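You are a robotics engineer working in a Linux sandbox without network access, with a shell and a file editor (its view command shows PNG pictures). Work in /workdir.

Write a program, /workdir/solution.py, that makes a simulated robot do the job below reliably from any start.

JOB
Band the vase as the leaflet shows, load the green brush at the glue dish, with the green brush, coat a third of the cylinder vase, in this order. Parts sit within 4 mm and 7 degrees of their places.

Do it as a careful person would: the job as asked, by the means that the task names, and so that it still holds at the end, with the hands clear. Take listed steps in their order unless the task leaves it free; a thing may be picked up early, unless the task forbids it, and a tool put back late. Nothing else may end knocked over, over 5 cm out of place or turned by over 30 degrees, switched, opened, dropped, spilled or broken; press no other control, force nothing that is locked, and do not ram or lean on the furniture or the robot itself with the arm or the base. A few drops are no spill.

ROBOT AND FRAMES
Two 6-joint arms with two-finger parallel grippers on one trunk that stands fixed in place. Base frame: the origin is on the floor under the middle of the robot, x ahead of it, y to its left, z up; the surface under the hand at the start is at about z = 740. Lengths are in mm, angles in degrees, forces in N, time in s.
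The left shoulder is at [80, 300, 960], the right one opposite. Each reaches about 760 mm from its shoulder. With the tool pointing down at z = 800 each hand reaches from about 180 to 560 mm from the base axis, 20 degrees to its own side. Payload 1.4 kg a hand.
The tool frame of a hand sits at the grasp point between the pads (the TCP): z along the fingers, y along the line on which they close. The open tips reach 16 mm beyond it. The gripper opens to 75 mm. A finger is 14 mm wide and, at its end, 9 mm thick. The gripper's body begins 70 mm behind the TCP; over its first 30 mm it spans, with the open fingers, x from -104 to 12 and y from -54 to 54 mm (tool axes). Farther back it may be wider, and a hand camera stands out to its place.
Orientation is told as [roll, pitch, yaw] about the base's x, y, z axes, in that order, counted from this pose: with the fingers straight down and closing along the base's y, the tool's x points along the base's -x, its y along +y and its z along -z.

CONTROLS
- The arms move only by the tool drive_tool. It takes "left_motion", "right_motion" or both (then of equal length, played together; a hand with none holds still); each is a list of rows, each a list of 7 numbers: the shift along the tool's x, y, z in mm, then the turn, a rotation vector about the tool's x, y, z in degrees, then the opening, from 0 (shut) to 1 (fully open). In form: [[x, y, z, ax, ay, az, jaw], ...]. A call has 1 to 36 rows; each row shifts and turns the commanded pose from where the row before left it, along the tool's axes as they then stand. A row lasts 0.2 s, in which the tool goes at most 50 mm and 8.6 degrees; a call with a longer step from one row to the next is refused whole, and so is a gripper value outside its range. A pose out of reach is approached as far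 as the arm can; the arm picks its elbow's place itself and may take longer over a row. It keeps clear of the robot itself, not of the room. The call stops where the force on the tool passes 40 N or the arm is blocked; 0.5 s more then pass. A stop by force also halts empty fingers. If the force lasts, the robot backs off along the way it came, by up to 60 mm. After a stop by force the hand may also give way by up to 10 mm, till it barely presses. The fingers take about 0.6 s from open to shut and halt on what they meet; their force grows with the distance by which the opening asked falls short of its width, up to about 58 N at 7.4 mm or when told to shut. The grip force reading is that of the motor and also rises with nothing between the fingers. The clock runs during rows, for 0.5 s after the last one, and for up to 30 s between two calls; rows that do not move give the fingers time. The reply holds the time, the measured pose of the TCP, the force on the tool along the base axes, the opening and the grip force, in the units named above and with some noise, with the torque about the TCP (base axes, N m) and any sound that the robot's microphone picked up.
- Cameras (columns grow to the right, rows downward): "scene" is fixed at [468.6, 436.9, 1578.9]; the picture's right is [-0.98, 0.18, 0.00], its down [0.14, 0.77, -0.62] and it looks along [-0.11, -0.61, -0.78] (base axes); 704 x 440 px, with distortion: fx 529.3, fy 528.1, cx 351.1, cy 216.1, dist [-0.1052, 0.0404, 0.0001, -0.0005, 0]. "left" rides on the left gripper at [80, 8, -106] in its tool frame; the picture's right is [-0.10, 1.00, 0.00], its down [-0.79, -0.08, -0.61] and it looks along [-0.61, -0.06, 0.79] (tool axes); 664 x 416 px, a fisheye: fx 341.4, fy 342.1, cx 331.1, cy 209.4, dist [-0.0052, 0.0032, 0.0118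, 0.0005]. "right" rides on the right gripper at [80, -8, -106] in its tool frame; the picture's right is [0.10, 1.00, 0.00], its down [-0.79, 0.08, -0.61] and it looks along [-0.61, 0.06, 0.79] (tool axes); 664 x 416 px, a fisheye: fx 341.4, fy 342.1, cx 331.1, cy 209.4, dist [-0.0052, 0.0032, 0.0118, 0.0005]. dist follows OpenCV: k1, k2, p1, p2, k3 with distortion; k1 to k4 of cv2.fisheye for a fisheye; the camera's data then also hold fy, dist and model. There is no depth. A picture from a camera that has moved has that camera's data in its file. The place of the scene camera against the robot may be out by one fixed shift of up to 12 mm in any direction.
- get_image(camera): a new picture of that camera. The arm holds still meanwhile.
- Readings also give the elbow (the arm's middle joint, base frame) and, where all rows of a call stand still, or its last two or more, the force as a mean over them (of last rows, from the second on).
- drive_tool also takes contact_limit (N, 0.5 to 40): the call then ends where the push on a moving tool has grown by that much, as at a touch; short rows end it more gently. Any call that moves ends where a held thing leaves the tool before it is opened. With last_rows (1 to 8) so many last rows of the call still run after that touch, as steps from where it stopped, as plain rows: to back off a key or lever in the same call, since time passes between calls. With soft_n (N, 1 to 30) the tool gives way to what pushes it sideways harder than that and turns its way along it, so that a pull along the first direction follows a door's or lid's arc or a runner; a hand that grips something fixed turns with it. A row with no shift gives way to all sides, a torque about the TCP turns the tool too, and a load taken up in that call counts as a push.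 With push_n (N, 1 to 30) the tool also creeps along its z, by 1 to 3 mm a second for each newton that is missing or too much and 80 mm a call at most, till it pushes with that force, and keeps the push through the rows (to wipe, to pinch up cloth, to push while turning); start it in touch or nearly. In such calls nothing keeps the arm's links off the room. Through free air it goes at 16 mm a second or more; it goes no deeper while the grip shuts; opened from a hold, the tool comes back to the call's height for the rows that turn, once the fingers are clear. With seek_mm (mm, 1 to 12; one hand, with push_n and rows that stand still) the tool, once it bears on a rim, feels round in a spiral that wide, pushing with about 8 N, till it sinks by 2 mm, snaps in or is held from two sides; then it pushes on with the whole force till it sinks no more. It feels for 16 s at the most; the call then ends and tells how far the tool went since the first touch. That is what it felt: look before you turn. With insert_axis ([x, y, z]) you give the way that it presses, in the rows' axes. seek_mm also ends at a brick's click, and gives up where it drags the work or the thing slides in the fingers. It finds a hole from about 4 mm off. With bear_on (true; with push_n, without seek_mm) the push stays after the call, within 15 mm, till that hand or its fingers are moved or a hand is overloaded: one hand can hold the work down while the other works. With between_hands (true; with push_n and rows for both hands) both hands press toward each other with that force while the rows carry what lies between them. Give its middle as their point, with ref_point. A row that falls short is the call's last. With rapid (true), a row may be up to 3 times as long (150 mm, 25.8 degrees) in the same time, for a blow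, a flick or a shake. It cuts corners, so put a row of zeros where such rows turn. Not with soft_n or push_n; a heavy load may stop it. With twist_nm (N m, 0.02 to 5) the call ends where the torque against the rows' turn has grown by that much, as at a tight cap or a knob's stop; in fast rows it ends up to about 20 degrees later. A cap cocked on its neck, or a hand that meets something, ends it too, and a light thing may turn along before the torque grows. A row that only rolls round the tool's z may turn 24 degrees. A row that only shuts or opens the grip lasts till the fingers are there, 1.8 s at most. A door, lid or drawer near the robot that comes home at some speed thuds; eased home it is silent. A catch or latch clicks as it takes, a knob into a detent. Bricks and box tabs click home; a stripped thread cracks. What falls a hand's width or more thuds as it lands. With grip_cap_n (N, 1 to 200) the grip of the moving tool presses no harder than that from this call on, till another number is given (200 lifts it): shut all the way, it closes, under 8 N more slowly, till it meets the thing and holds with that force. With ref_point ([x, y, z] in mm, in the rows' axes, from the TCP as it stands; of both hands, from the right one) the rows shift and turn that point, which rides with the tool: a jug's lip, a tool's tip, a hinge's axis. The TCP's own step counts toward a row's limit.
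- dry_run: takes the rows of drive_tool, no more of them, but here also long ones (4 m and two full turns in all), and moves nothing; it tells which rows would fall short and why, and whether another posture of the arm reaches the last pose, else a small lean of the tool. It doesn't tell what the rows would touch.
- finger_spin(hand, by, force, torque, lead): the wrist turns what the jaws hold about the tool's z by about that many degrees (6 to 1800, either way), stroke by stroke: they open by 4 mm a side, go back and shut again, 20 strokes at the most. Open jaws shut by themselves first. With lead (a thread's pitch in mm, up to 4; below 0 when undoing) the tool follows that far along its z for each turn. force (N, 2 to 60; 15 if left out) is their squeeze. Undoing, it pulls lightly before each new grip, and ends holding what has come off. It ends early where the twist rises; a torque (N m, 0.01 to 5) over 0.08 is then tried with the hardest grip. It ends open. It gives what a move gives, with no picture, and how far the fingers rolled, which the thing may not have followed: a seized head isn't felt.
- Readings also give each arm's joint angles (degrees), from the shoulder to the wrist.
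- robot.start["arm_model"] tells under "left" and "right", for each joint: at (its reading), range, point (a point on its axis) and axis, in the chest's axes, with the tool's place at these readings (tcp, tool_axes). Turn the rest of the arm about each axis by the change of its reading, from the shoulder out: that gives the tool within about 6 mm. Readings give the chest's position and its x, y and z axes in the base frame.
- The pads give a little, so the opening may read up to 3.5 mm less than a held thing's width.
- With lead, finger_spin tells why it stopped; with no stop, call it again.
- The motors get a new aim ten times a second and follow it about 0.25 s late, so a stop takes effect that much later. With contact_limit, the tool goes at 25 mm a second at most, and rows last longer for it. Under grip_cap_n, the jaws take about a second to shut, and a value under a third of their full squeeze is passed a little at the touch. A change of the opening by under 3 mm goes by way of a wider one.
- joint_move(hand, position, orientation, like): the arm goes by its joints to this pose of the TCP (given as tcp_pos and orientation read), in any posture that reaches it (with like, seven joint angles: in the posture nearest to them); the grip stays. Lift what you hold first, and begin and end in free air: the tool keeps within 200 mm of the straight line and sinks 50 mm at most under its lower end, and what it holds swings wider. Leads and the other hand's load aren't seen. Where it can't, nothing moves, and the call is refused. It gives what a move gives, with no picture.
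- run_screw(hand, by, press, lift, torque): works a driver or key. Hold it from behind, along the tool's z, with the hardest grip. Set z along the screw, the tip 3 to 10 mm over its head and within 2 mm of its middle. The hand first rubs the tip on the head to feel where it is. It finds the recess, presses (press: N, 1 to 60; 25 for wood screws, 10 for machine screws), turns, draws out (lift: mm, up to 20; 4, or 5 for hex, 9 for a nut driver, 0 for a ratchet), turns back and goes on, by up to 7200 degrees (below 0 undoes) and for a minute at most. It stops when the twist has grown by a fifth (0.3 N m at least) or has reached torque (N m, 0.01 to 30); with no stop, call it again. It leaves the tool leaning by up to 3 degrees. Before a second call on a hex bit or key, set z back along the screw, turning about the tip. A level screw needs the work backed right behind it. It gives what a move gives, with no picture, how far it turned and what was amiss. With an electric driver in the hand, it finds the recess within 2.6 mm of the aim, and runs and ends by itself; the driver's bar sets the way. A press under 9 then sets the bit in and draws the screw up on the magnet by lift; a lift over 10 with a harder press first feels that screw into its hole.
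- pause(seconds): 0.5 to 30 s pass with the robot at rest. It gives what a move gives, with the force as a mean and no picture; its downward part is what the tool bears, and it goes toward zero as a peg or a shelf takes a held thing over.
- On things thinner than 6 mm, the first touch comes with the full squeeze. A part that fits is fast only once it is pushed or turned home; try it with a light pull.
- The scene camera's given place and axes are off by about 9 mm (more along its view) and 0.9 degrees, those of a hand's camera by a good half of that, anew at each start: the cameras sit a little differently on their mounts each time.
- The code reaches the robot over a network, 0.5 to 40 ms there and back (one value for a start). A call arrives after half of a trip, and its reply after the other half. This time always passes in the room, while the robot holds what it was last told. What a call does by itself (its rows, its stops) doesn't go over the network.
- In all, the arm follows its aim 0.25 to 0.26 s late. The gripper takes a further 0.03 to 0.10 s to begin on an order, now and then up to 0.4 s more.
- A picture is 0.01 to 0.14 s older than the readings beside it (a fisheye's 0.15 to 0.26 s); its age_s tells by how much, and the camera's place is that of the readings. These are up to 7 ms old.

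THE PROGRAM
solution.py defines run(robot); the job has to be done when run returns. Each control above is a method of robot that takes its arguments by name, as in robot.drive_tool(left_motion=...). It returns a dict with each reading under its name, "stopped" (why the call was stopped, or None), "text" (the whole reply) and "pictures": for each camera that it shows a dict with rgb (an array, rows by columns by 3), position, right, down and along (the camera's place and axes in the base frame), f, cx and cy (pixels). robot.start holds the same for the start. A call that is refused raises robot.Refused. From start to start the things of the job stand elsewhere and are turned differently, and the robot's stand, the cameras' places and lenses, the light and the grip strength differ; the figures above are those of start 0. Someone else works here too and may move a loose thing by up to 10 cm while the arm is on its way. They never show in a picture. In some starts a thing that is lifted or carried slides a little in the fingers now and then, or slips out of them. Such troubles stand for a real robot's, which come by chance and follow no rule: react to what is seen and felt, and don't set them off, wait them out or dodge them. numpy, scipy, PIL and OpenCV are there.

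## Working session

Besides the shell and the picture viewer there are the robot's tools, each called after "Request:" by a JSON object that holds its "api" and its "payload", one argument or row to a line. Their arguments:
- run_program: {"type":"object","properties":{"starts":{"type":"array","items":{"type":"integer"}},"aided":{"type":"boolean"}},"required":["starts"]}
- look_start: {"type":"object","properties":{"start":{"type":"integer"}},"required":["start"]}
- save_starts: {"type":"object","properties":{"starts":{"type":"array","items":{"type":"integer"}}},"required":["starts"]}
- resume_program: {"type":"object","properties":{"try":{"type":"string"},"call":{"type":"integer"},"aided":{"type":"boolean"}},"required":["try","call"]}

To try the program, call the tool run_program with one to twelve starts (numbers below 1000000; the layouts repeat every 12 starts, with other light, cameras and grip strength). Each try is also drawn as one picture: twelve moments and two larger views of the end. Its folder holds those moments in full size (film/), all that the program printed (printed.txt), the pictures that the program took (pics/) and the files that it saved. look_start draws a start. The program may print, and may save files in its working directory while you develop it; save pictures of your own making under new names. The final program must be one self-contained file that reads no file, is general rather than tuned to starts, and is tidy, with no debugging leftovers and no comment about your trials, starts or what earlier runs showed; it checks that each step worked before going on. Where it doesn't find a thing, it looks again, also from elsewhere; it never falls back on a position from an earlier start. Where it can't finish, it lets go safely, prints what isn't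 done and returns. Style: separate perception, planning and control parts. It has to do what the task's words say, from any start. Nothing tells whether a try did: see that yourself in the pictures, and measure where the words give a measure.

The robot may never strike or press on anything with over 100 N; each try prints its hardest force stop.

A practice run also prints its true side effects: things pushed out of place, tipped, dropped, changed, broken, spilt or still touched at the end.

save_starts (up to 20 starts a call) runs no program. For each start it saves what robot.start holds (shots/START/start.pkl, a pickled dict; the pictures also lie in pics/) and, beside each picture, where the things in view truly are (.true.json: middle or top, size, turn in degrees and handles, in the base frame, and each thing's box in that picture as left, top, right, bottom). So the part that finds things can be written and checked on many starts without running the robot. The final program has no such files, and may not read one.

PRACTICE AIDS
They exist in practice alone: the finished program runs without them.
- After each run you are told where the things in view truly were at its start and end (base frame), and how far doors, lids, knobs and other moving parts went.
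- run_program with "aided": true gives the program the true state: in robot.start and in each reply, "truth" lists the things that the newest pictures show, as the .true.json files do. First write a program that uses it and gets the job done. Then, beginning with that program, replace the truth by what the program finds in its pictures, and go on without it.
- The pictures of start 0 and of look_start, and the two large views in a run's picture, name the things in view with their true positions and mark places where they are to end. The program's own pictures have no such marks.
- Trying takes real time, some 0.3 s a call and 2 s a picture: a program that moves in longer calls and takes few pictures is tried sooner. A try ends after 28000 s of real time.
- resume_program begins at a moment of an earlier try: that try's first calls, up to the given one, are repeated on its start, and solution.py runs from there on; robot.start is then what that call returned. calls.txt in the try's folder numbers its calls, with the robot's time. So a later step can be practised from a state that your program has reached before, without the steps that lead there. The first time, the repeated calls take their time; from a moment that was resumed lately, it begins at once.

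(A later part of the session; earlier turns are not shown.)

```bash
cd /workdir && ls -la src exp tools && wc -l src/*
```

```text
exp:
total 344
drwxr-xr-x  2 agent agent   4096 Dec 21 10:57 .
drwxr-xr-x 10 agent agent   4096 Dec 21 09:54 ..
-rw-r--r--  1 agent agent    528 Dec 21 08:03 a1.py
-rw-r--r--  1 agent agent   1579 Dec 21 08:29 a2.py
-rw-r--r--  1 agent agent   2394 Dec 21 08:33 a3.py
-rw-r--r--  1 agent agent   1536 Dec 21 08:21 a4.py
-rw-r--r--  1 agent agent    416 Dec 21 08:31 a5.py
-rw-r--r--  1 agent agent    579 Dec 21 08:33 a6.py
-rw-r--r--  1 agent agent   1171 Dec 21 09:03 b1.py
-rw-r--r--  1 agent agent   1340 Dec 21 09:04 b2.py
-rw-r--r--  1 agent agent   5302 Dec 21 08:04 base.py
-rw-r--r--  1 agent agent   2419 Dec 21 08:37 c1.py
-rw-r--r--  1 agent agent    934 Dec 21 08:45 d1.py
-rw-r--r--  1 agent agent    530 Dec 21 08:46 d2.py
-rw-r--r--  1 agent agent   1397 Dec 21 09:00 d3.py
-rw-r--r--  1 agent agent    584 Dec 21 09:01 d4.py
-rw-r--r--  1 agent agent   1693 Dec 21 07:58 e1.py
-rw-r--r--  1 agent agent   5509 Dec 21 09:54 e10.py
-rw-r--r--  1 agent agent   2770 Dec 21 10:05 e11.py
-rw-r--r--  1 agent agent   2959 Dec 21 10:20 e12.py
-rw-r--r--  1 agent agent   1615 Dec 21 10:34 e13.py
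-rw-r--r--  1 agent agent   2122 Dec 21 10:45 e14.py
-rw-r--r--  1 agent agent   1916 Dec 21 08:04 e2.py
-rw-r--r--  1 agent agent   1075 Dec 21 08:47 e3.py
-rw-r--r--  1 agent agent   1938 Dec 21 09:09 e4.py
-rw-r--r--  1 agent agent   1549 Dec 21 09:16 e5.py
-rw-r--r--  1 agent agent   1771 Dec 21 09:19 e6.py
-rw-r--r--  1 agent agent   2334 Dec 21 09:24 e7.py
-rw-r--r--  1 agent agent   2179 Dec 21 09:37 e8.py
-rw-r--r--  1 agent agent   3794 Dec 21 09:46 e9.py
-rw-r--r--  1 agent agent   3451 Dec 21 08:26 f1.py
-rw-r--r--  1 agent agent    970 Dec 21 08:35 f2.py
-rw-r--r--  1 agent agent   2267 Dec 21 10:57 g1.py
-rw-r--r--  1 agent agent   3410 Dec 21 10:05 paint.py
-rw-r--r--  1 agent agent  40749 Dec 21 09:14 poses.pkl
-rw-r--r--  1 agent agent 143640 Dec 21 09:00 rec.pkl
-rw-r--r--  1 agent agent   5061 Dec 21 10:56 rig.py
-rw-r--r--  1 agent agent   1929 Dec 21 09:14 s1.py
-rw-r--r--  1 agent agent   4023 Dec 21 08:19 vis.py

src:
total 72
drwxr-xr-x  2 agent agent  4096 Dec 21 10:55 .
drwxr-xr-x 10 agent agent  4096 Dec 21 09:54 ..
-rw-r--r--  1 agent agent   479 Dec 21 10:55 00_head.py
-rw-r--r--  1 agent agent  2637 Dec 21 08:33 10_geometry.py
-rw-r--r--  1 agent agent  6968 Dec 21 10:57 20_body.py
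-rw-r--r--  1 agent agent 12015 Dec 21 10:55 30_view.py
-rw-r--r--  1 agent agent  2162 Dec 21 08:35 35_shapes.py
-rw-r--r--  1 agent agent  1687 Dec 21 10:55 36_search.py
-rw-r--r--  1 agent agent  6071 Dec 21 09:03 40_calibration.py
-rw-r--r--  1 agent agent  5443 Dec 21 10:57 50_room.py
-rw-r--r--  1 agent agent  1428 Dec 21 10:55 52_plans.py
-rw-r--r--  1 agent agent  6330 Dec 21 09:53 60_control.py

tools:
total 36
drwxr-xr-x  2 agent agent 4096 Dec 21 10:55 .
drwxr-xr-x 10 agent agent 4096 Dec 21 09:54 ..
-rw-r--r--  1 agent agent  235 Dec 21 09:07 build.py
-rw-r--r--  1 agent agent  371 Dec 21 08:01 crop.py
-rw-r--r--  1 agent agent 3766 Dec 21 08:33 dev.py
-rw-r--r--  1 agent agent 1937 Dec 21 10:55 fake.py
-rw-r--r--  1 agent agent  737 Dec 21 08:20 grid.py
-rw-r--r--  1 agent agent  743 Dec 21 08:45 plot.py
-rw-r--r--  1 agent agent  766 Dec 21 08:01 sheet.py
   14 src/00_head.py
  105 src/10_geometry.py
  138 src/20_body.py
  225 src/30_view.py
   44 src/35_shapes.py
   33 src/36_search.py
  116 src/40_calibration.py
  117 src/50_room.py
   30 src/52_plans.py
  123 src/60_control.py
  945 total
```

```bash
cd /workdir && cat src/00_head.py src/10_geometry.py src/20_body.py
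```

```text
"""Band the vase as the leaflet shows, load the green brush with glue and coat a third of the vase.

Parts of this file: geometry, the robot's body, perception, planning, control, and the job.
Lengths are in mm and angles in degrees; a pose is a 4 x 4 matrix in the base frame.
"""
import itertools
import math
from dataclasses import dataclass, field, replace

import cv2
import numpy as np
from scipy.ndimage import maximum_filter
from scipy.spatial.transform import Rotation


# ======================================================================================
# Geometry
# ======================================================================================

X, Y, Z = np.eye(3)
RAD = math.pi / 180


def unit(v):
    v = np.asarray(v, float)
    return v / np.maximum(np.linalg.norm(v, axis=-1, keepdims=True), 1e-9)


def dot(a, b):
    return np.einsum("...k,...k", a, b)


def length(v):
    return float(np.linalg.norm(v))


def turn(vector):
    """Rotation matrix of a rotation vector."""
    return cv2.Rodrigues(np.asarray(vector, float) * RAD)[0]


def turn_vector(rotation):
    return Rotation.from_matrix(rotation).as_rotvec(degrees=True)


def turn_between(a, b):
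    """Rotation vector of the shortest turn that takes direction a to direction b."""
    return unit(np.cross(a, b)) * angle_between(a, b)


def angle_between(a, b):
    return math.degrees(math.atan2(length(np.cross(a, b)), float(np.dot(a, b))))


def heading(v):
    return math.degrees(math.atan2(v[1], v[0]))


def direction(yaw):
    return np.array([math.cos(yaw * RAD), math.sin(yaw * RAD), 0.0])


def wrap(angle):
    return (angle + 180) % 360 - 180


def pose(rotation=np.eye(3), position=(0, 0, 0)):
    matrix = np.eye(4)
    matrix[:3, :3] = rotation
    matrix[:3, 3] = position
    return matrix


def flat_pose(x, y, z, yaw=0.0):
    return pose(turn(yaw * Z), (x, y, z))


def inverse(frame):
    return pose(frame[:3, :3].T, -frame[:3, :3].T @ frame[:3, 3])


def carry(frame, points):
    """Points given in a frame, in the frame's parent."""
    return np.asarray(points, float) @ frame[:3, :3].T + frame[:3, 3]


def local(frame, points):
    """Points given in a frame's parent, in the frame."""
    return (np.asarray(points, float) - frame[:3, 3]) @ frame[:3, :3]


def shifted(frame, shift):
    return pose(frame[:3, :3], frame[:3, 3] + shift)


def nudged(frame, step):
    """A frame shifted by step[:3] and turned about its own origin by step[3:], in parent axes."""
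    return pose(turn(step[3:]) @ frame[:3, :3], frame[:3, 3] + step[:3])


def difference(frame, origin):
    """The step that nudges origin to frame."""
    return np.r_[frame[:3, 3] - origin[:3, 3], turn_vector(frame[:3, :3] @ origin[:3, :3].T)]


def transport(source, target):
    """Matrix that restates a small rigid step about one point as a step about another."""
    matrix = np.eye(6)
    matrix[:3, 3:] = np.cross(np.eye(3), np.asarray(target) - source).T * RAD
    return matrix


def blend(a, b, share):
    return nudged(a, difference(b, a) * share)


def tilt_of(frame):
    return angle_between(frame[:3, 2], Z)


# ======================================================================================
# The robot's body
# ======================================================================================

HANDS = ("left", "right")
SIDE = {"left": 1, "right": -1}
OTHER = {"left": "right", "right": "left"}
FULL_OPENING = 75.0
FINGERS_DOWN = np.diag([-1.0, 1.0, -1.0])

UPPER_ARM, FOREARM, WRIST_LINK = 264.0, np.array([-60.0, 0.0, 245.0]), 73.8
WRIST_TO_TCP = np.array([44.2, 0.0, 166.5])
JOINT_AXES = np.array([Z, Y, Y, Y, X, Z])
JOINT_SKEWS = np.cross(np.eye(3), JOINT_AXES[:, None])
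JOINT_ZERO = np.array([0, 0, 0, 0, 90.0, 0])
JOINT_LOW = np.array([-145.0, -85.0, 22.0, -85.0, 6.0, -115.0])
JOINT_HIGH = np.array([145.0, 115.0, 170.0, 86.0, 174.0, 115.0])
LINK_MASSES = np.array([0.0, 1.0, 0.9, 0.45, 0.35, 0.55])
LINK_CENTRES = np.array([(0, 0, 0, 1), (0, 0, 132, 1), (-50, 0, 130, 1), (20, 0, 50, 1), (0, 0, 30, 1), (0, 0, 70, 1)], float)


def tool_rotation(yaw, tilt=0.0, lean=0.0):
    """Fingers down with the camera behind them as seen along `yaw`, then tilted that way and leant to its left."""
    return turn(yaw * Z) @ turn(-tilt * Y) @ turn(lean * X) @ FINGERS_DOWN


def read_pose(reply, hand):
    rotation = Rotation.from_euler("xyz", reply[hand + "_orientation"], degrees=True).as_matrix()
    return pose(rotation @ FINGERS_DOWN, reply[hand + "_tcp_pos"])


def link_frames(hand, joints):
    """Frames of the six joints and of the tool, for one posture or an array of them.

    Both arms count their angles as the right one does."""
    angles = (np.asarray(joints) - JOINT_ZERO)[..., None, None] * RAD
    frames = np.zeros(angles.shape[:-3] + (7, 4, 4)) + np.eye(4)
    frames[..., :6, :3, :3] += np.sin(angles) * JOINT_SKEWS + (1 - np.cos(angles)) * (JOINT_SKEWS @ JOINT_SKEWS)
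    frames[..., :3, 3] = [(60, 300 * SIDE[hand], 960), 20 * X, UPPER_ARM * Z, FOREARM, WRIST_LINK * Z, 0 * Z, WRIST_TO_TCP]
    for link in range(1, 7):
        frames[..., link, :, :] = frames[..., link - 1, :, :] @ frames[..., link, :, :]
    return frames


def tool_pose(hand, joints):
    return link_frames(hand, joints)[..., 6, :, :]


def solve_joints(hand, tool, slack=0.0):
    """Joint angles that give a tool pose, or None where it is out of reach."""
    wrist = carry(tool, -WRIST_TO_TCP) - (60, 300 * SIDE[hand], 960)
    swing = heading(wrist)
    rotation = turn(-swing * Z) @ tool[:3, :3]
    pitch = math.atan2(rotation[0, 2], rotation[2, 2]) % (2 * math.pi)
    out = math.hypot(wrist[0], wrist[1]) - 20 - WRIST_LINK * math.sin(pitch)
    up = wrist[2] - WRIST_LINK * math.cos(pitch)
    fore = math.hypot(FOREARM[0], FOREARM[2])
    cosine = (out ** 2 + up ** 2 - UPPER_ARM ** 2 - fore ** 2) / (2 * UPPER_ARM * fore)
    if abs(cosine) > 1:
        return None
    bend = math.acos(cosine)
    shoulder = math.atan2(out, up) - math.atan2(fore * math.sin(bend), UPPER_ARM + fore * cosine)
    elbow = bend + math.atan2(-FOREARM[0], FOREARM[2])
    sideways = math.asin(min(max(-rotation[1, 2], -1), 1))
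    roll = math.atan2(rotation[1, 0], rotation[1, 1])
    joints = np.r_[swing, np.degrees([shoulder, elbow, pitch - shoulder - elbow, sideways, roll])] + JOINT_ZERO
    return joints if np.all(joints >= JOINT_LOW - slack) and np.all(joints <= JOINT_HIGH + slack) else None


def joint_jacobian(frames, point):
    """Step of a frame at `point` on the tool per degree of each joint."""
    axes = np.einsum("jab,jb->ja", frames[:6, :3, :3], JOINT_AXES)
    return np.r_[np.cross(axes, point - frames[:6, :3, 3]).T * RAD, axes.T]


def gravity_torques(frames):
    """The arm's own weight on each joint, in N m."""
    axes = np.einsum("...jab,jb->...ja", frames[..., :6, :3, :3], JOINT_AXES)
    centres = np.einsum("...jab,jb->...ja", frames[..., :6, :3, :], LINK_CENTRES)
    moments = np.cumsum((centres * LINK_MASSES[:, None])[..., ::-1, :], axis=-2)[..., ::-1, :]
    levers = moments - frames[..., :6, :3, 3] * np.cumsum(LINK_MASSES[::-1])[::-1, None]
    return -9.81e-3 * (axes[..., 0] * levers[..., 1] - axes[..., 1] * levers[..., 0])


def nominal_mount(hand):
    """The hand camera's pose in the tool frame."""
    side = SIDE[hand]
    axes = [[-0.0974 * side, 0.9952, 0], [-0.7871, -0.0769 * side, -0.612], [-0.6091, -0.0597 * side, 0.7908]]
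    left, _, right = np.linalg.svd(np.transpose(axes))
    return pose(left @ right, (79.5, 7.75 * side, -107.1))


def box_points(xs, ys, zs):
    return np.array(list(itertools.product(xs, ys, zs)), float)


def gripper_hulls(hand, opening):
    """Convex pieces that cover the gripper as its own camera sees it, in the tool frame."""
    tip = [(7.5, 0, 15.5), (7.5, 2.2, 14.5), (-4, 0, 15.5), (-16.4, 0, 1.6)]
    waist = [(7.5, 0, -12.7), (7.5, 6.8, -12.7), (-25.5, 0, -12.7)]
    root = [(7.5, 22.5, -50.5), (7.5, 26, -68), (7.5, 0, -68), (-62, 0, -68), (-62, 26, -68)]
    hulls = [(np.array(piece) + opening / 2 * Y) * [1, side, 1] for piece in (tip + waist, waist + root) for side in (-1, 1)]
    bar = box_points((0, 7.5), SIDE[hand] * (opening / 2 + np.linspace(-36, 26, 6)), (-64, -76))
    return hulls + [bar, box_points((-100, 1), np.linspace(-50, 50, 7), (-70.5, -100))]



def ball_row(a, b, count):
    """Balls (x, y, z, radius) evenly from one to another."""
    return np.linspace(a, b, count)


FINGER_BALLS = np.vstack([ball_row((5, 1.5, 13, 2.5), (-2, 1.5, 13, 2.5), 2), ball_row((4, 2, 5, 3.5), (-10, 2, 5, 3), 3),
                          ball_row((3, 3, -4, 4), (-16, 2, -4, 4), 3), ball_row((3, 4, -14, 5), (-22, 4, -14, 5), 3),
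                          ball_row((0, 7, -28, 8), (-28, 7, -28, 8), 3), ball_row((-4, 12, -46, 12), (-42, 12, -46, 12), 3),
                          ball_row((-5, 14, -62, 13), (-70, 14, -62, 13), 4)])
PLATE_BALLS = np.c_[box_points((-90, -61, -32, -3), (-39, -13, 13, 39), [-82]), np.full(16, 16.0)]
HOUSING_BALLS = ball_row((-44, 0, -112, 34), (-44, 0, -166, 34), 3)
ARM_BALLS = {1: ball_row((0, 0, 80, 50), (0, 0, 264, 55), 5),
             2: ball_row((-55, 0, 30, 45), (-60, 0, 245, 40), 6),
             3: np.array([(-35, 0, 35, 36), (-58, 0, 74, 38)], float)}


def hand_balls(hand, opening):
    """Balls that fill the gripper and its camera, in the tool frame."""
    finger = FINGER_BALLS + [0, opening / 2, 0, 0]
    camera = np.vstack([ball_row((5, 0, -126, 10), (62, 6 * SIDE[hand], -114, 10), 4), (85, 8 * SIDE[hand], -112, 20)])
    return np.vstack([finger, finger * [1, -1, 1, 1], PLATE_BALLS, HOUSING_BALLS, camera])


def body_balls(frames, on_tool):
    """The arm's balls and those on the tool in the base frame, for one posture's frames or an array of them."""
    placed = []
    for link, balls in [*ARM_BALLS.items(), (6, on_tool)]:
        centres = balls[:, :3] @ np.swapaxes(frames[..., link, :3, :3], -1, -2) + frames[..., link, None, :3, 3]
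        placed.append(np.concatenate([centres, np.broadcast_to(balls[:, 3:], centres.shape[:-1] + (1,))], axis=-1))
    return np.concatenate(placed, axis=-2)
```

```bash
cd /workdir && cat src/30_view.py src/35_shapes.py src/36_search.py
```

```text
# ======================================================================================
# Perception: pictures and outlines
# ======================================================================================

OPPONENT = np.array([[0.33, 0.45, 0.22], [-0.9, 0.0, 0.9], [-0.5, 1.0, -0.5]], np.float32)
ANY, BRIGHTER, BLUER, GREENER = np.zeros(3), X, Y, Z


class View:
    """One picture, with its camera's lens and pose and the gradients that outlines are matched to."""

    def __init__(self, picture):
        left, _, right = np.linalg.svd(np.column_stack([picture["right"], picture["down"], picture["along"]]))
        self.given = pose(left @ right, picture["position"])
        self.pose = self.given
        self.focal = np.array([picture["f"], picture.get("fy", picture["f"])])
        self.centre = np.array([picture["cx"], picture["cy"]])
        self.lens = np.r_[picture.get("dist", []), np.zeros(5)]
        self.fisheye = picture.get("model") == "fisheye"
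        rgb = np.asarray(picture["rgb"], np.float32)
        self.height, self.width = rgb.shape[:2]
        brightness = rgb.min(axis=2)
        low, high = np.percentile(brightness, [75, 95])
        white = np.maximum(np.median(rgb[(brightness >= low) & (brightness <= high)], axis=0), 20)
        self.rgb = cv2.GaussianBlur(rgb / white, (0, 0), 0.5)
        self.colour = self.rgb @ OPPONENT.T
        self.colour[..., 1:] = cv2.GaussianBlur(self.colour[..., 1:], (0, 0), 0.9)
        gain = 1 / (8 * np.sqrt(np.maximum(cv2.blur(self.colour[..., 0], (7, 7)), 0.15)))[..., None]
        self.dx = cv2.Sobel(self.colour, cv2.CV_32F, 1, 0) * gain
        self.dy = cv2.Sobel(self.colour, cv2.CV_32F, 0, 1) * gain
        self.free = np.zeros((self.height, self.width), np.uint8)
        self.free[2:-2, 2:-2] = 1

    @property
    def eye(self):
        return self.pose[:3, 3]

    def project(self, points):
        """Pixels of points in the base frame; points out of the lens's field go far outside."""
        p = local(self.pose, points)
        across = np.hypot(p[..., 0], p[..., 1]) + 1e-9
        angle = np.arctan2(across, p[..., 2])
        k = self.lens
        if self.fisheye:
            a = np.minimum(angle, 1.35) ** 2
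            plane = p[..., :2] * (angle * (1 + a * (k[0] + a * (k[1] + a * (k[2] + a * k[3])))) / across)[..., None]
        else:
            plane = p[..., :2] * (np.tan(np.minimum(angle, 1.1)) / across)[..., None]
            x, y = plane[..., 0], plane[..., 1]
            r = x * x + y * y
            skew = np.stack([2 * k[2] * x * y + k[3] * (r + 2 * x * x), k[2] * (r + 2 * y * y) + 2 * k[3] * x * y], -1)
            r = np.minimum(r, 1.0)
            plane = plane * (1 + r * (k[0] + r * (k[1] + r * k[4])))[..., None] + skew
        return plane * self.focal + self.centre

    def rays(self, pixels):
        """Unit directions, in the base frame, in which these pixels look."""
        plane = (np.asarray(pixels, float) - self.centre) / self.focal
        bent = np.linalg.norm(plane, axis=-1) + 1e-9
        true, k = bent, self.lens
        for _ in range(8):
            a = true * true
            true = bent / (1 + a * (k[0] + a * (k[1] + (a * (k[2] + a * k[3]) if self.fisheye else a * k[4]))))
        angle = true if self.fisheye else np.arctan(true)
        ray = np.concatenate([plane * (np.sin(angle) / bent)[..., None], np.cos(angle)[..., None]], -1)
        return ray @ self.pose[:3, :3].T

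    def on_level(self, pixels, z):
        rays = self.rays(pixels)
        return self.eye + rays * ((z - self.eye[2]) / np.minimum(rays[..., 2], -1e-3))[..., None]

    def sample(self, image, pixels, smooth=True):
        """Values of an image of this view at pixels of any shape; zero outside of it."""
        flat = np.asarray(pixels, np.float32).reshape(-1, 2)
        count = len(flat)
        grid = np.zeros((count // 1024 + 1, 1024, 2), np.float32)
        grid.reshape(-1, 2)[:count] = flat
        values = cv2.remap(image, grid, None, cv2.INTER_LINEAR if smooth else cv2.INTER_NEAREST)
        return values.reshape(grid.size // 2, -1)[:count].reshape(np.shape(pixels)[:-1] + image.shape[2:])

    def sees(self, points):
        return self.sample(self.free, self.project(points), smooth=False) > 0

    def hide(self, points, margin=2):
        """Mark what a convex body covers as not to be looked at."""
        pixels = np.clip(self.project(points), -2000, 2000)
        hull = cv2.convexHull(np.round(pixels).astype(np.int32))
        cv2.fillConvexPoly(self.free, hull, 0)
        cv2.polylines(self.free, [hull], True, 0, 2 * margin + 1)

    def hide_balls(self, balls):
        """Mark what some balls (x, y, z, radius) cover as not to be looked at."""
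        depths = local(self.pose, balls[:, :3])[:, 2]
        ahead = balls[depths > balls[:, 3]]
        scales = np.linalg.norm(ahead[:, :3] - self.eye, axis=1) if self.fisheye else depths[depths > balls[:, 3]]
        for pixel, radius in zip(self.project(ahead[:, :3]), 1.15 * self.focal[0] * ahead[:, 3] / scales + 2):
            cv2.circle(self.free, np.round(pixel).astype(int).tolist(), round(radius), 0, -1)

    def edge_strength(self, pixels, normals, change):
        """How much of an edge lies across the normals: of the given change of colour, or of any if that is zero."""
        dx, dy = self.sample(self.dx, pixels), self.sample(self.dy, pixels)
        nx, ny = normals[..., :1].astype(np.float32), normals[..., 1:].astype(np.float32)
        across, along = dx * nx + dy * ny, dy * nx - dx * ny
        any_change = np.sqrt(dot(across, across)) - 0.7 * np.sqrt(dot(along, along))
        this_change = dot(across, change) - 0.7 * np.abs(dot(along, change))
        strength = np.where(change.any(axis=-1), this_change, any_change)
        return np.maximum(strength, 0) * self.sample(self.free, pixels, smooth=False)


@dataclass
class Outline:
    """Points on a thing's visible edges, in its own frame.

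    `change` is how the colour changes toward the side that `outward` points to, and `contrast` is
    the edge strength from which an edge counts as half sure."""
    points: np.ndarray
    tangents: np.ndarray
    outward: np.ndarray
    change: np.ndarray
    contrast: np.ndarray

    @staticmethod
    def of(points, tangents, outward, change=ANY, contrast=0.015, keep=True):
        count = len(points)
        parts = [np.broadcast_to(v, (count, 3)) for v in (points, tangents, outward, change)]
        parts.append(np.broadcast_to(contrast, count))
        return Outline(*(part[np.broadcast_to(keep, count)] for part in parts))

    @staticmethod
    def line(a, b, count, outward, **style):
        share = (np.arange(count)[:, None] + 0.5) / count
        a, b = np.asarray(a, float), np.asarray(b, float)
        return Outline.of(a + (b - a) * share, unit(b - a), outward, **style)

    @staticmethod
    def join(outlines):
        return Outline(*(np.concatenate(parts) for parts in zip(*(vars(o).values() for o in outlines))))

    def only(self, keep):
        return Outline(*(part[keep] for part in vars(self).values()))

    def in_view(self, view, frame):
        """The points' places, their pixels, and the picture's outward normals there."""
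        points = carry(frame, self.points)
        pixels = view.project(points)
        along = unit(view.project(points + 0.5 * self.tangents @ frame[:3, :3].T) - pixels)
        normals = np.stack([along[:, 1], -along[:, 0]], axis=1)
        beyond = view.project(points + 0.5 * self.outward @ frame[:3, :3].T) - pixels
        return points, pixels, normals * np.where((beyond * normals).sum(1) < 0, -1, 1)[:, None]


@dataclass
class Match:
    """A pose fitted to pictures: `support` is the share of the seen outline that met an edge."""
    pose: np.ndarray
    support: float = 0.0
    seen: int = 0
    information: np.ndarray = field(default_factory=lambda: np.zeros((6, 6)))


def edges_near(view, outline, frame, covariance, peaks=5):
    """For each outline point: its pixel shift per step of the frame, and the edges along its normal."""
    points, pixels, normals = outline.in_view(view, frame)
    slope = np.stack([((view.project(points + 0.2 * axis) - pixels) * normals).sum(1) for axis in (X, Y, Z)], 1) / 0.2
    jacobian = np.c_[slope, np.cross(points - frame[:3, 3], slope) * RAD]
    visible = view.sample(view.free, pixels, smooth=False) > 0
    jacobian, pixels, normals, outline = jacobian[visible], pixels[visible], normals[visible], outline.only(visible)
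    if not visible.any():
        return jacobian, np.zeros((0, peaks)), np.zeros((0, peaks))
    reach = np.clip(2.5 * np.sqrt(np.einsum("ni,ij,nj->n", jacobian, covariance, jacobian)) + 2, 3, 60)
    offsets = np.arange(-math.ceil(reach.max()), math.ceil(reach.max()) + 0.5)
    probes = pixels[:, None] + offsets[:, None] * normals[:, None]
    tangents = normals[:, None, ::-1] * [1, -1]
    profile = sum(view.edge_strength(probes + side * tangents, normals[:, None], outline.change[:, None])
                  for side in (-1, 0, 1)) / 3
    before, here, after = profile[:, :-2], profile[:, 1:-1], profile[:, 2:]
    places = offsets[1:-1] + 0.5 * (before - after) / np.minimum(before - 2 * here + after, -1e-9)
    crest = (here >= before) & (here > after) & (np.abs(offsets[1:-1]) <= reach[:, None])
    sureness = crest * here ** 2 / (here ** 2 + outline.contrast[:, None] ** 2)
    best = np.argsort(-sureness, axis=1)[:, :peaks]
    sureness = np.take_along_axis(sureness, best, 1)
    return jacobian, np.where(sureness > 0, np.take_along_axis(places, best, 1), 0), sureness


def best_step(jacobian, places, sureness, mean, covariance, tries):
    """The step, near `mean`, that lays most outline points on edges. Also gives each point's weight."""
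    precision = np.linalg.inv(covariance)
    draws = np.random.default_rng(0).standard_normal((tries, 6)) @ np.linalg.cholesky(covariance).T
    steps = np.vstack([np.zeros(6), mean, mean + draws])
    spread = float(np.sqrt(np.einsum("ni,ij,nj->n", jacobian, covariance, jacobian).mean()))
    widths = np.geomspace(max(spread / 3, 1.0) if tries else 1.0, 0.6, 7)
    for width, kept in zip(widths, (60, 30, 15, 8, 4, 2, 1)):
        for _ in range(2):
            gaps = places - (steps @ jacobian.T)[..., None]
            votes = sureness * np.exp(-0.5 * np.minimum((gaps / width) ** 2, 40))
            pick = votes.argmax(2)[..., None]
            weights = np.take_along_axis(votes, pick, 2)[..., 0]
            cost = 0.5 * np.einsum("ki,ij,kj->k", steps - mean, precision, steps - mean)
            order = np.argsort(cost - weights.sum(1))[:kept]
            weights, aims = weights[order], places[np.arange(len(places)), pick[order, :, 0]]
            normal = np.einsum("kn,ni,nj->kij", weights / width ** 2, jacobian, jacobian, optimize=True) + precision
            right = (weights * aims / width ** 2) @ jacobian + precision @ mean
            steps = np.linalg.solve(normal, right[..., None])[..., 0]
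    return steps[0], weights[0]


def align(views, shape, guess, spread, tries=300):
    """Fit a shape's pose to the edges in some views.

    shape(eye) gives the Outline as seen from a point in the shape's frame. spread is the guess's
    uncertainty: six standard deviations or their covariance."""
    covariance = np.diag(np.square(spread)) if np.ndim(spread) == 1 else spread
    covariance = covariance + 1e-6 * np.eye(6)
    match = Match(guess)
    for scale, draws in ((1.0, tries), (0.1, tries // 3), (0.0, 0)):
        frame = match.pose
        found = [edges_near(v, shape(local(frame, v.eye)), frame, covariance * scale) for v in views]
        jacobian, places, sureness = (np.concatenate(part) for part in zip(*found))
        if len(jacobian) < 8:
            return Match(guess)
        step, weights = best_step(jacobian, places, sureness, difference(guess, frame), covariance, draws)
        match = Match(nudged(frame, step), float(weights.mean()), len(weights), (jacobian.T * weights) @ jacobian)
    return match


# ======================================================================================
# Perception: what the things look like
# ======================================================================================

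TABLE_Z = 740.0
BOARD_Z, BOARD_HALF, BOARD_RIM = 748.0, np.array([200.0, 110.0]), 2.2


def finger_shape(hand, opening):
    """The fingers' outline as the hand's camera sees it, in the tool frame."""
    outer = np.array([(7.5, 2.1, 13.4), (7.5, 6.8, -12.7), (7.5, 22.5, -50.5)])
    inner = np.array([(0.1, 0, 15.4), (-4.1, 0, 15.2), (-16.4, 0, 1.6), (-43.1, 0, -39.0)])
    tip = np.array([(7.5, 0.3, 13.7), (7.5, 1.7, 13.7)])
    style = dict(change=BRIGHTER, contrast=0.04)
    lines = []
    for side in (-1, 1):
        for corners, counts, outward in ((outer, (12, 24), side * Y), (inner, (4, 12, 10), -side * Y), (tip, (3,), Z)):
            corners = (corners + opening / 2 * Y) * [1, side, 1]
            lines += [Outline.line(a, b, count, outward, **style) for a, b, count in zip(corners, corners[1:], counts)]
    side = SIDE[hand]
    lines.append(Outline.line((7.5, side * (opening / 2 - 15), -63.9), (7.5, side * (opening / 2 - 30), -63.9), 8, Z, **style))
    lines.append(Outline.line((0.6, -side, -70.55), (0.6, -13 * side, -70.55), 8, Z, **style))
    outline = Outline.join(lines)
    return lambda eye: outline


def rectangle_sides(half):
    corners = np.c_[np.multiply(half, [[1, 1], [-1, 1], [-1, -1], [1, -1]]), np.zeros(4)]
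    return [(a, b, np.cross(unit(b - a), Z)) for a, b in zip(corners, np.roll(corners, -1, axis=0))]


def board_shape(eye):
    """The board's far edges against the table and the near edges of its felt; the frame is on its top."""
    lines = []
    for a, b, outward in rectangle_sides(BOARD_HALF):
        count = int(length(b - a) / 6)
        if (eye - a) @ outward > -0.1 * eye[2]:
            inset = BOARD_RIM * outward
            lines.append(Outline.line(a - inset, b - inset, count, outward, change=-BLUER, contrast=0.015))
        else:
            lines.append(Outline.line(a, b, count, outward, change=unit(BRIGHTER - BLUER), contrast=0.04))
    return Outline.join(lines)



# ======================================================================================
# Perception: searching for things
# ======================================================================================

AREA_LOW, AREA_HIGH = np.array([100.0, -560.0]), np.array([900.0, 560.0])


def level_grid(low, high, spacing, z):
    """Points on a level, by rows of y and columns of x."""
    xs, ys = np.meshgrid(np.arange(low[0], high[0], spacing), np.arange(low[1], high[1], spacing))
    return np.stack([xs, ys, np.full(xs.shape, z)], axis=-1)


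def find_board(views):
    """The board's pose, with its y away from the robot, and the share of it that shows as felt."""
    spacing = 4.0
    grid = level_grid(AREA_LOW, AREA_HIGH, spacing, BOARD_Z)
    evidence = np.zeros(grid.shape[:2], np.float32)
    for view in views:
        pixels = view.project(grid)
        light, blue, green = np.moveaxis(view.sample(view.colour, pixels), -1, 0)
        felt = (blue > 0.16 * light) & (light > 0.22) & (np.abs(green) < 0.1 * light)
        evidence += (felt - 0.6 * (light > 0.7) * ~felt) * view.sample(view.free, pixels, smooth=False)
    offsets = level_grid((-232, -232), (233, 233), spacing, 0)
    best, board = -np.inf, None
    for yaw in np.arange(-180, 0, 1.5):
        inside = np.clip((BOARD_HALF - np.abs(local(flat_pose(0, 0, 0, yaw), offsets)[..., :2])).min(-1) / spacing, 0, 1)
        scores = cv2.filter2D(np.clip(evidence, -1, 1), -1, (inside / inside.sum()).astype(np.float32), borderType=cv2.BORDER_CONSTANT)
        if scores.max() > best:
            best, board = scores.max(), flat_pose(*grid.reshape(-1, 3)[scores.argmax()], yaw)
    return board, float(best)
```

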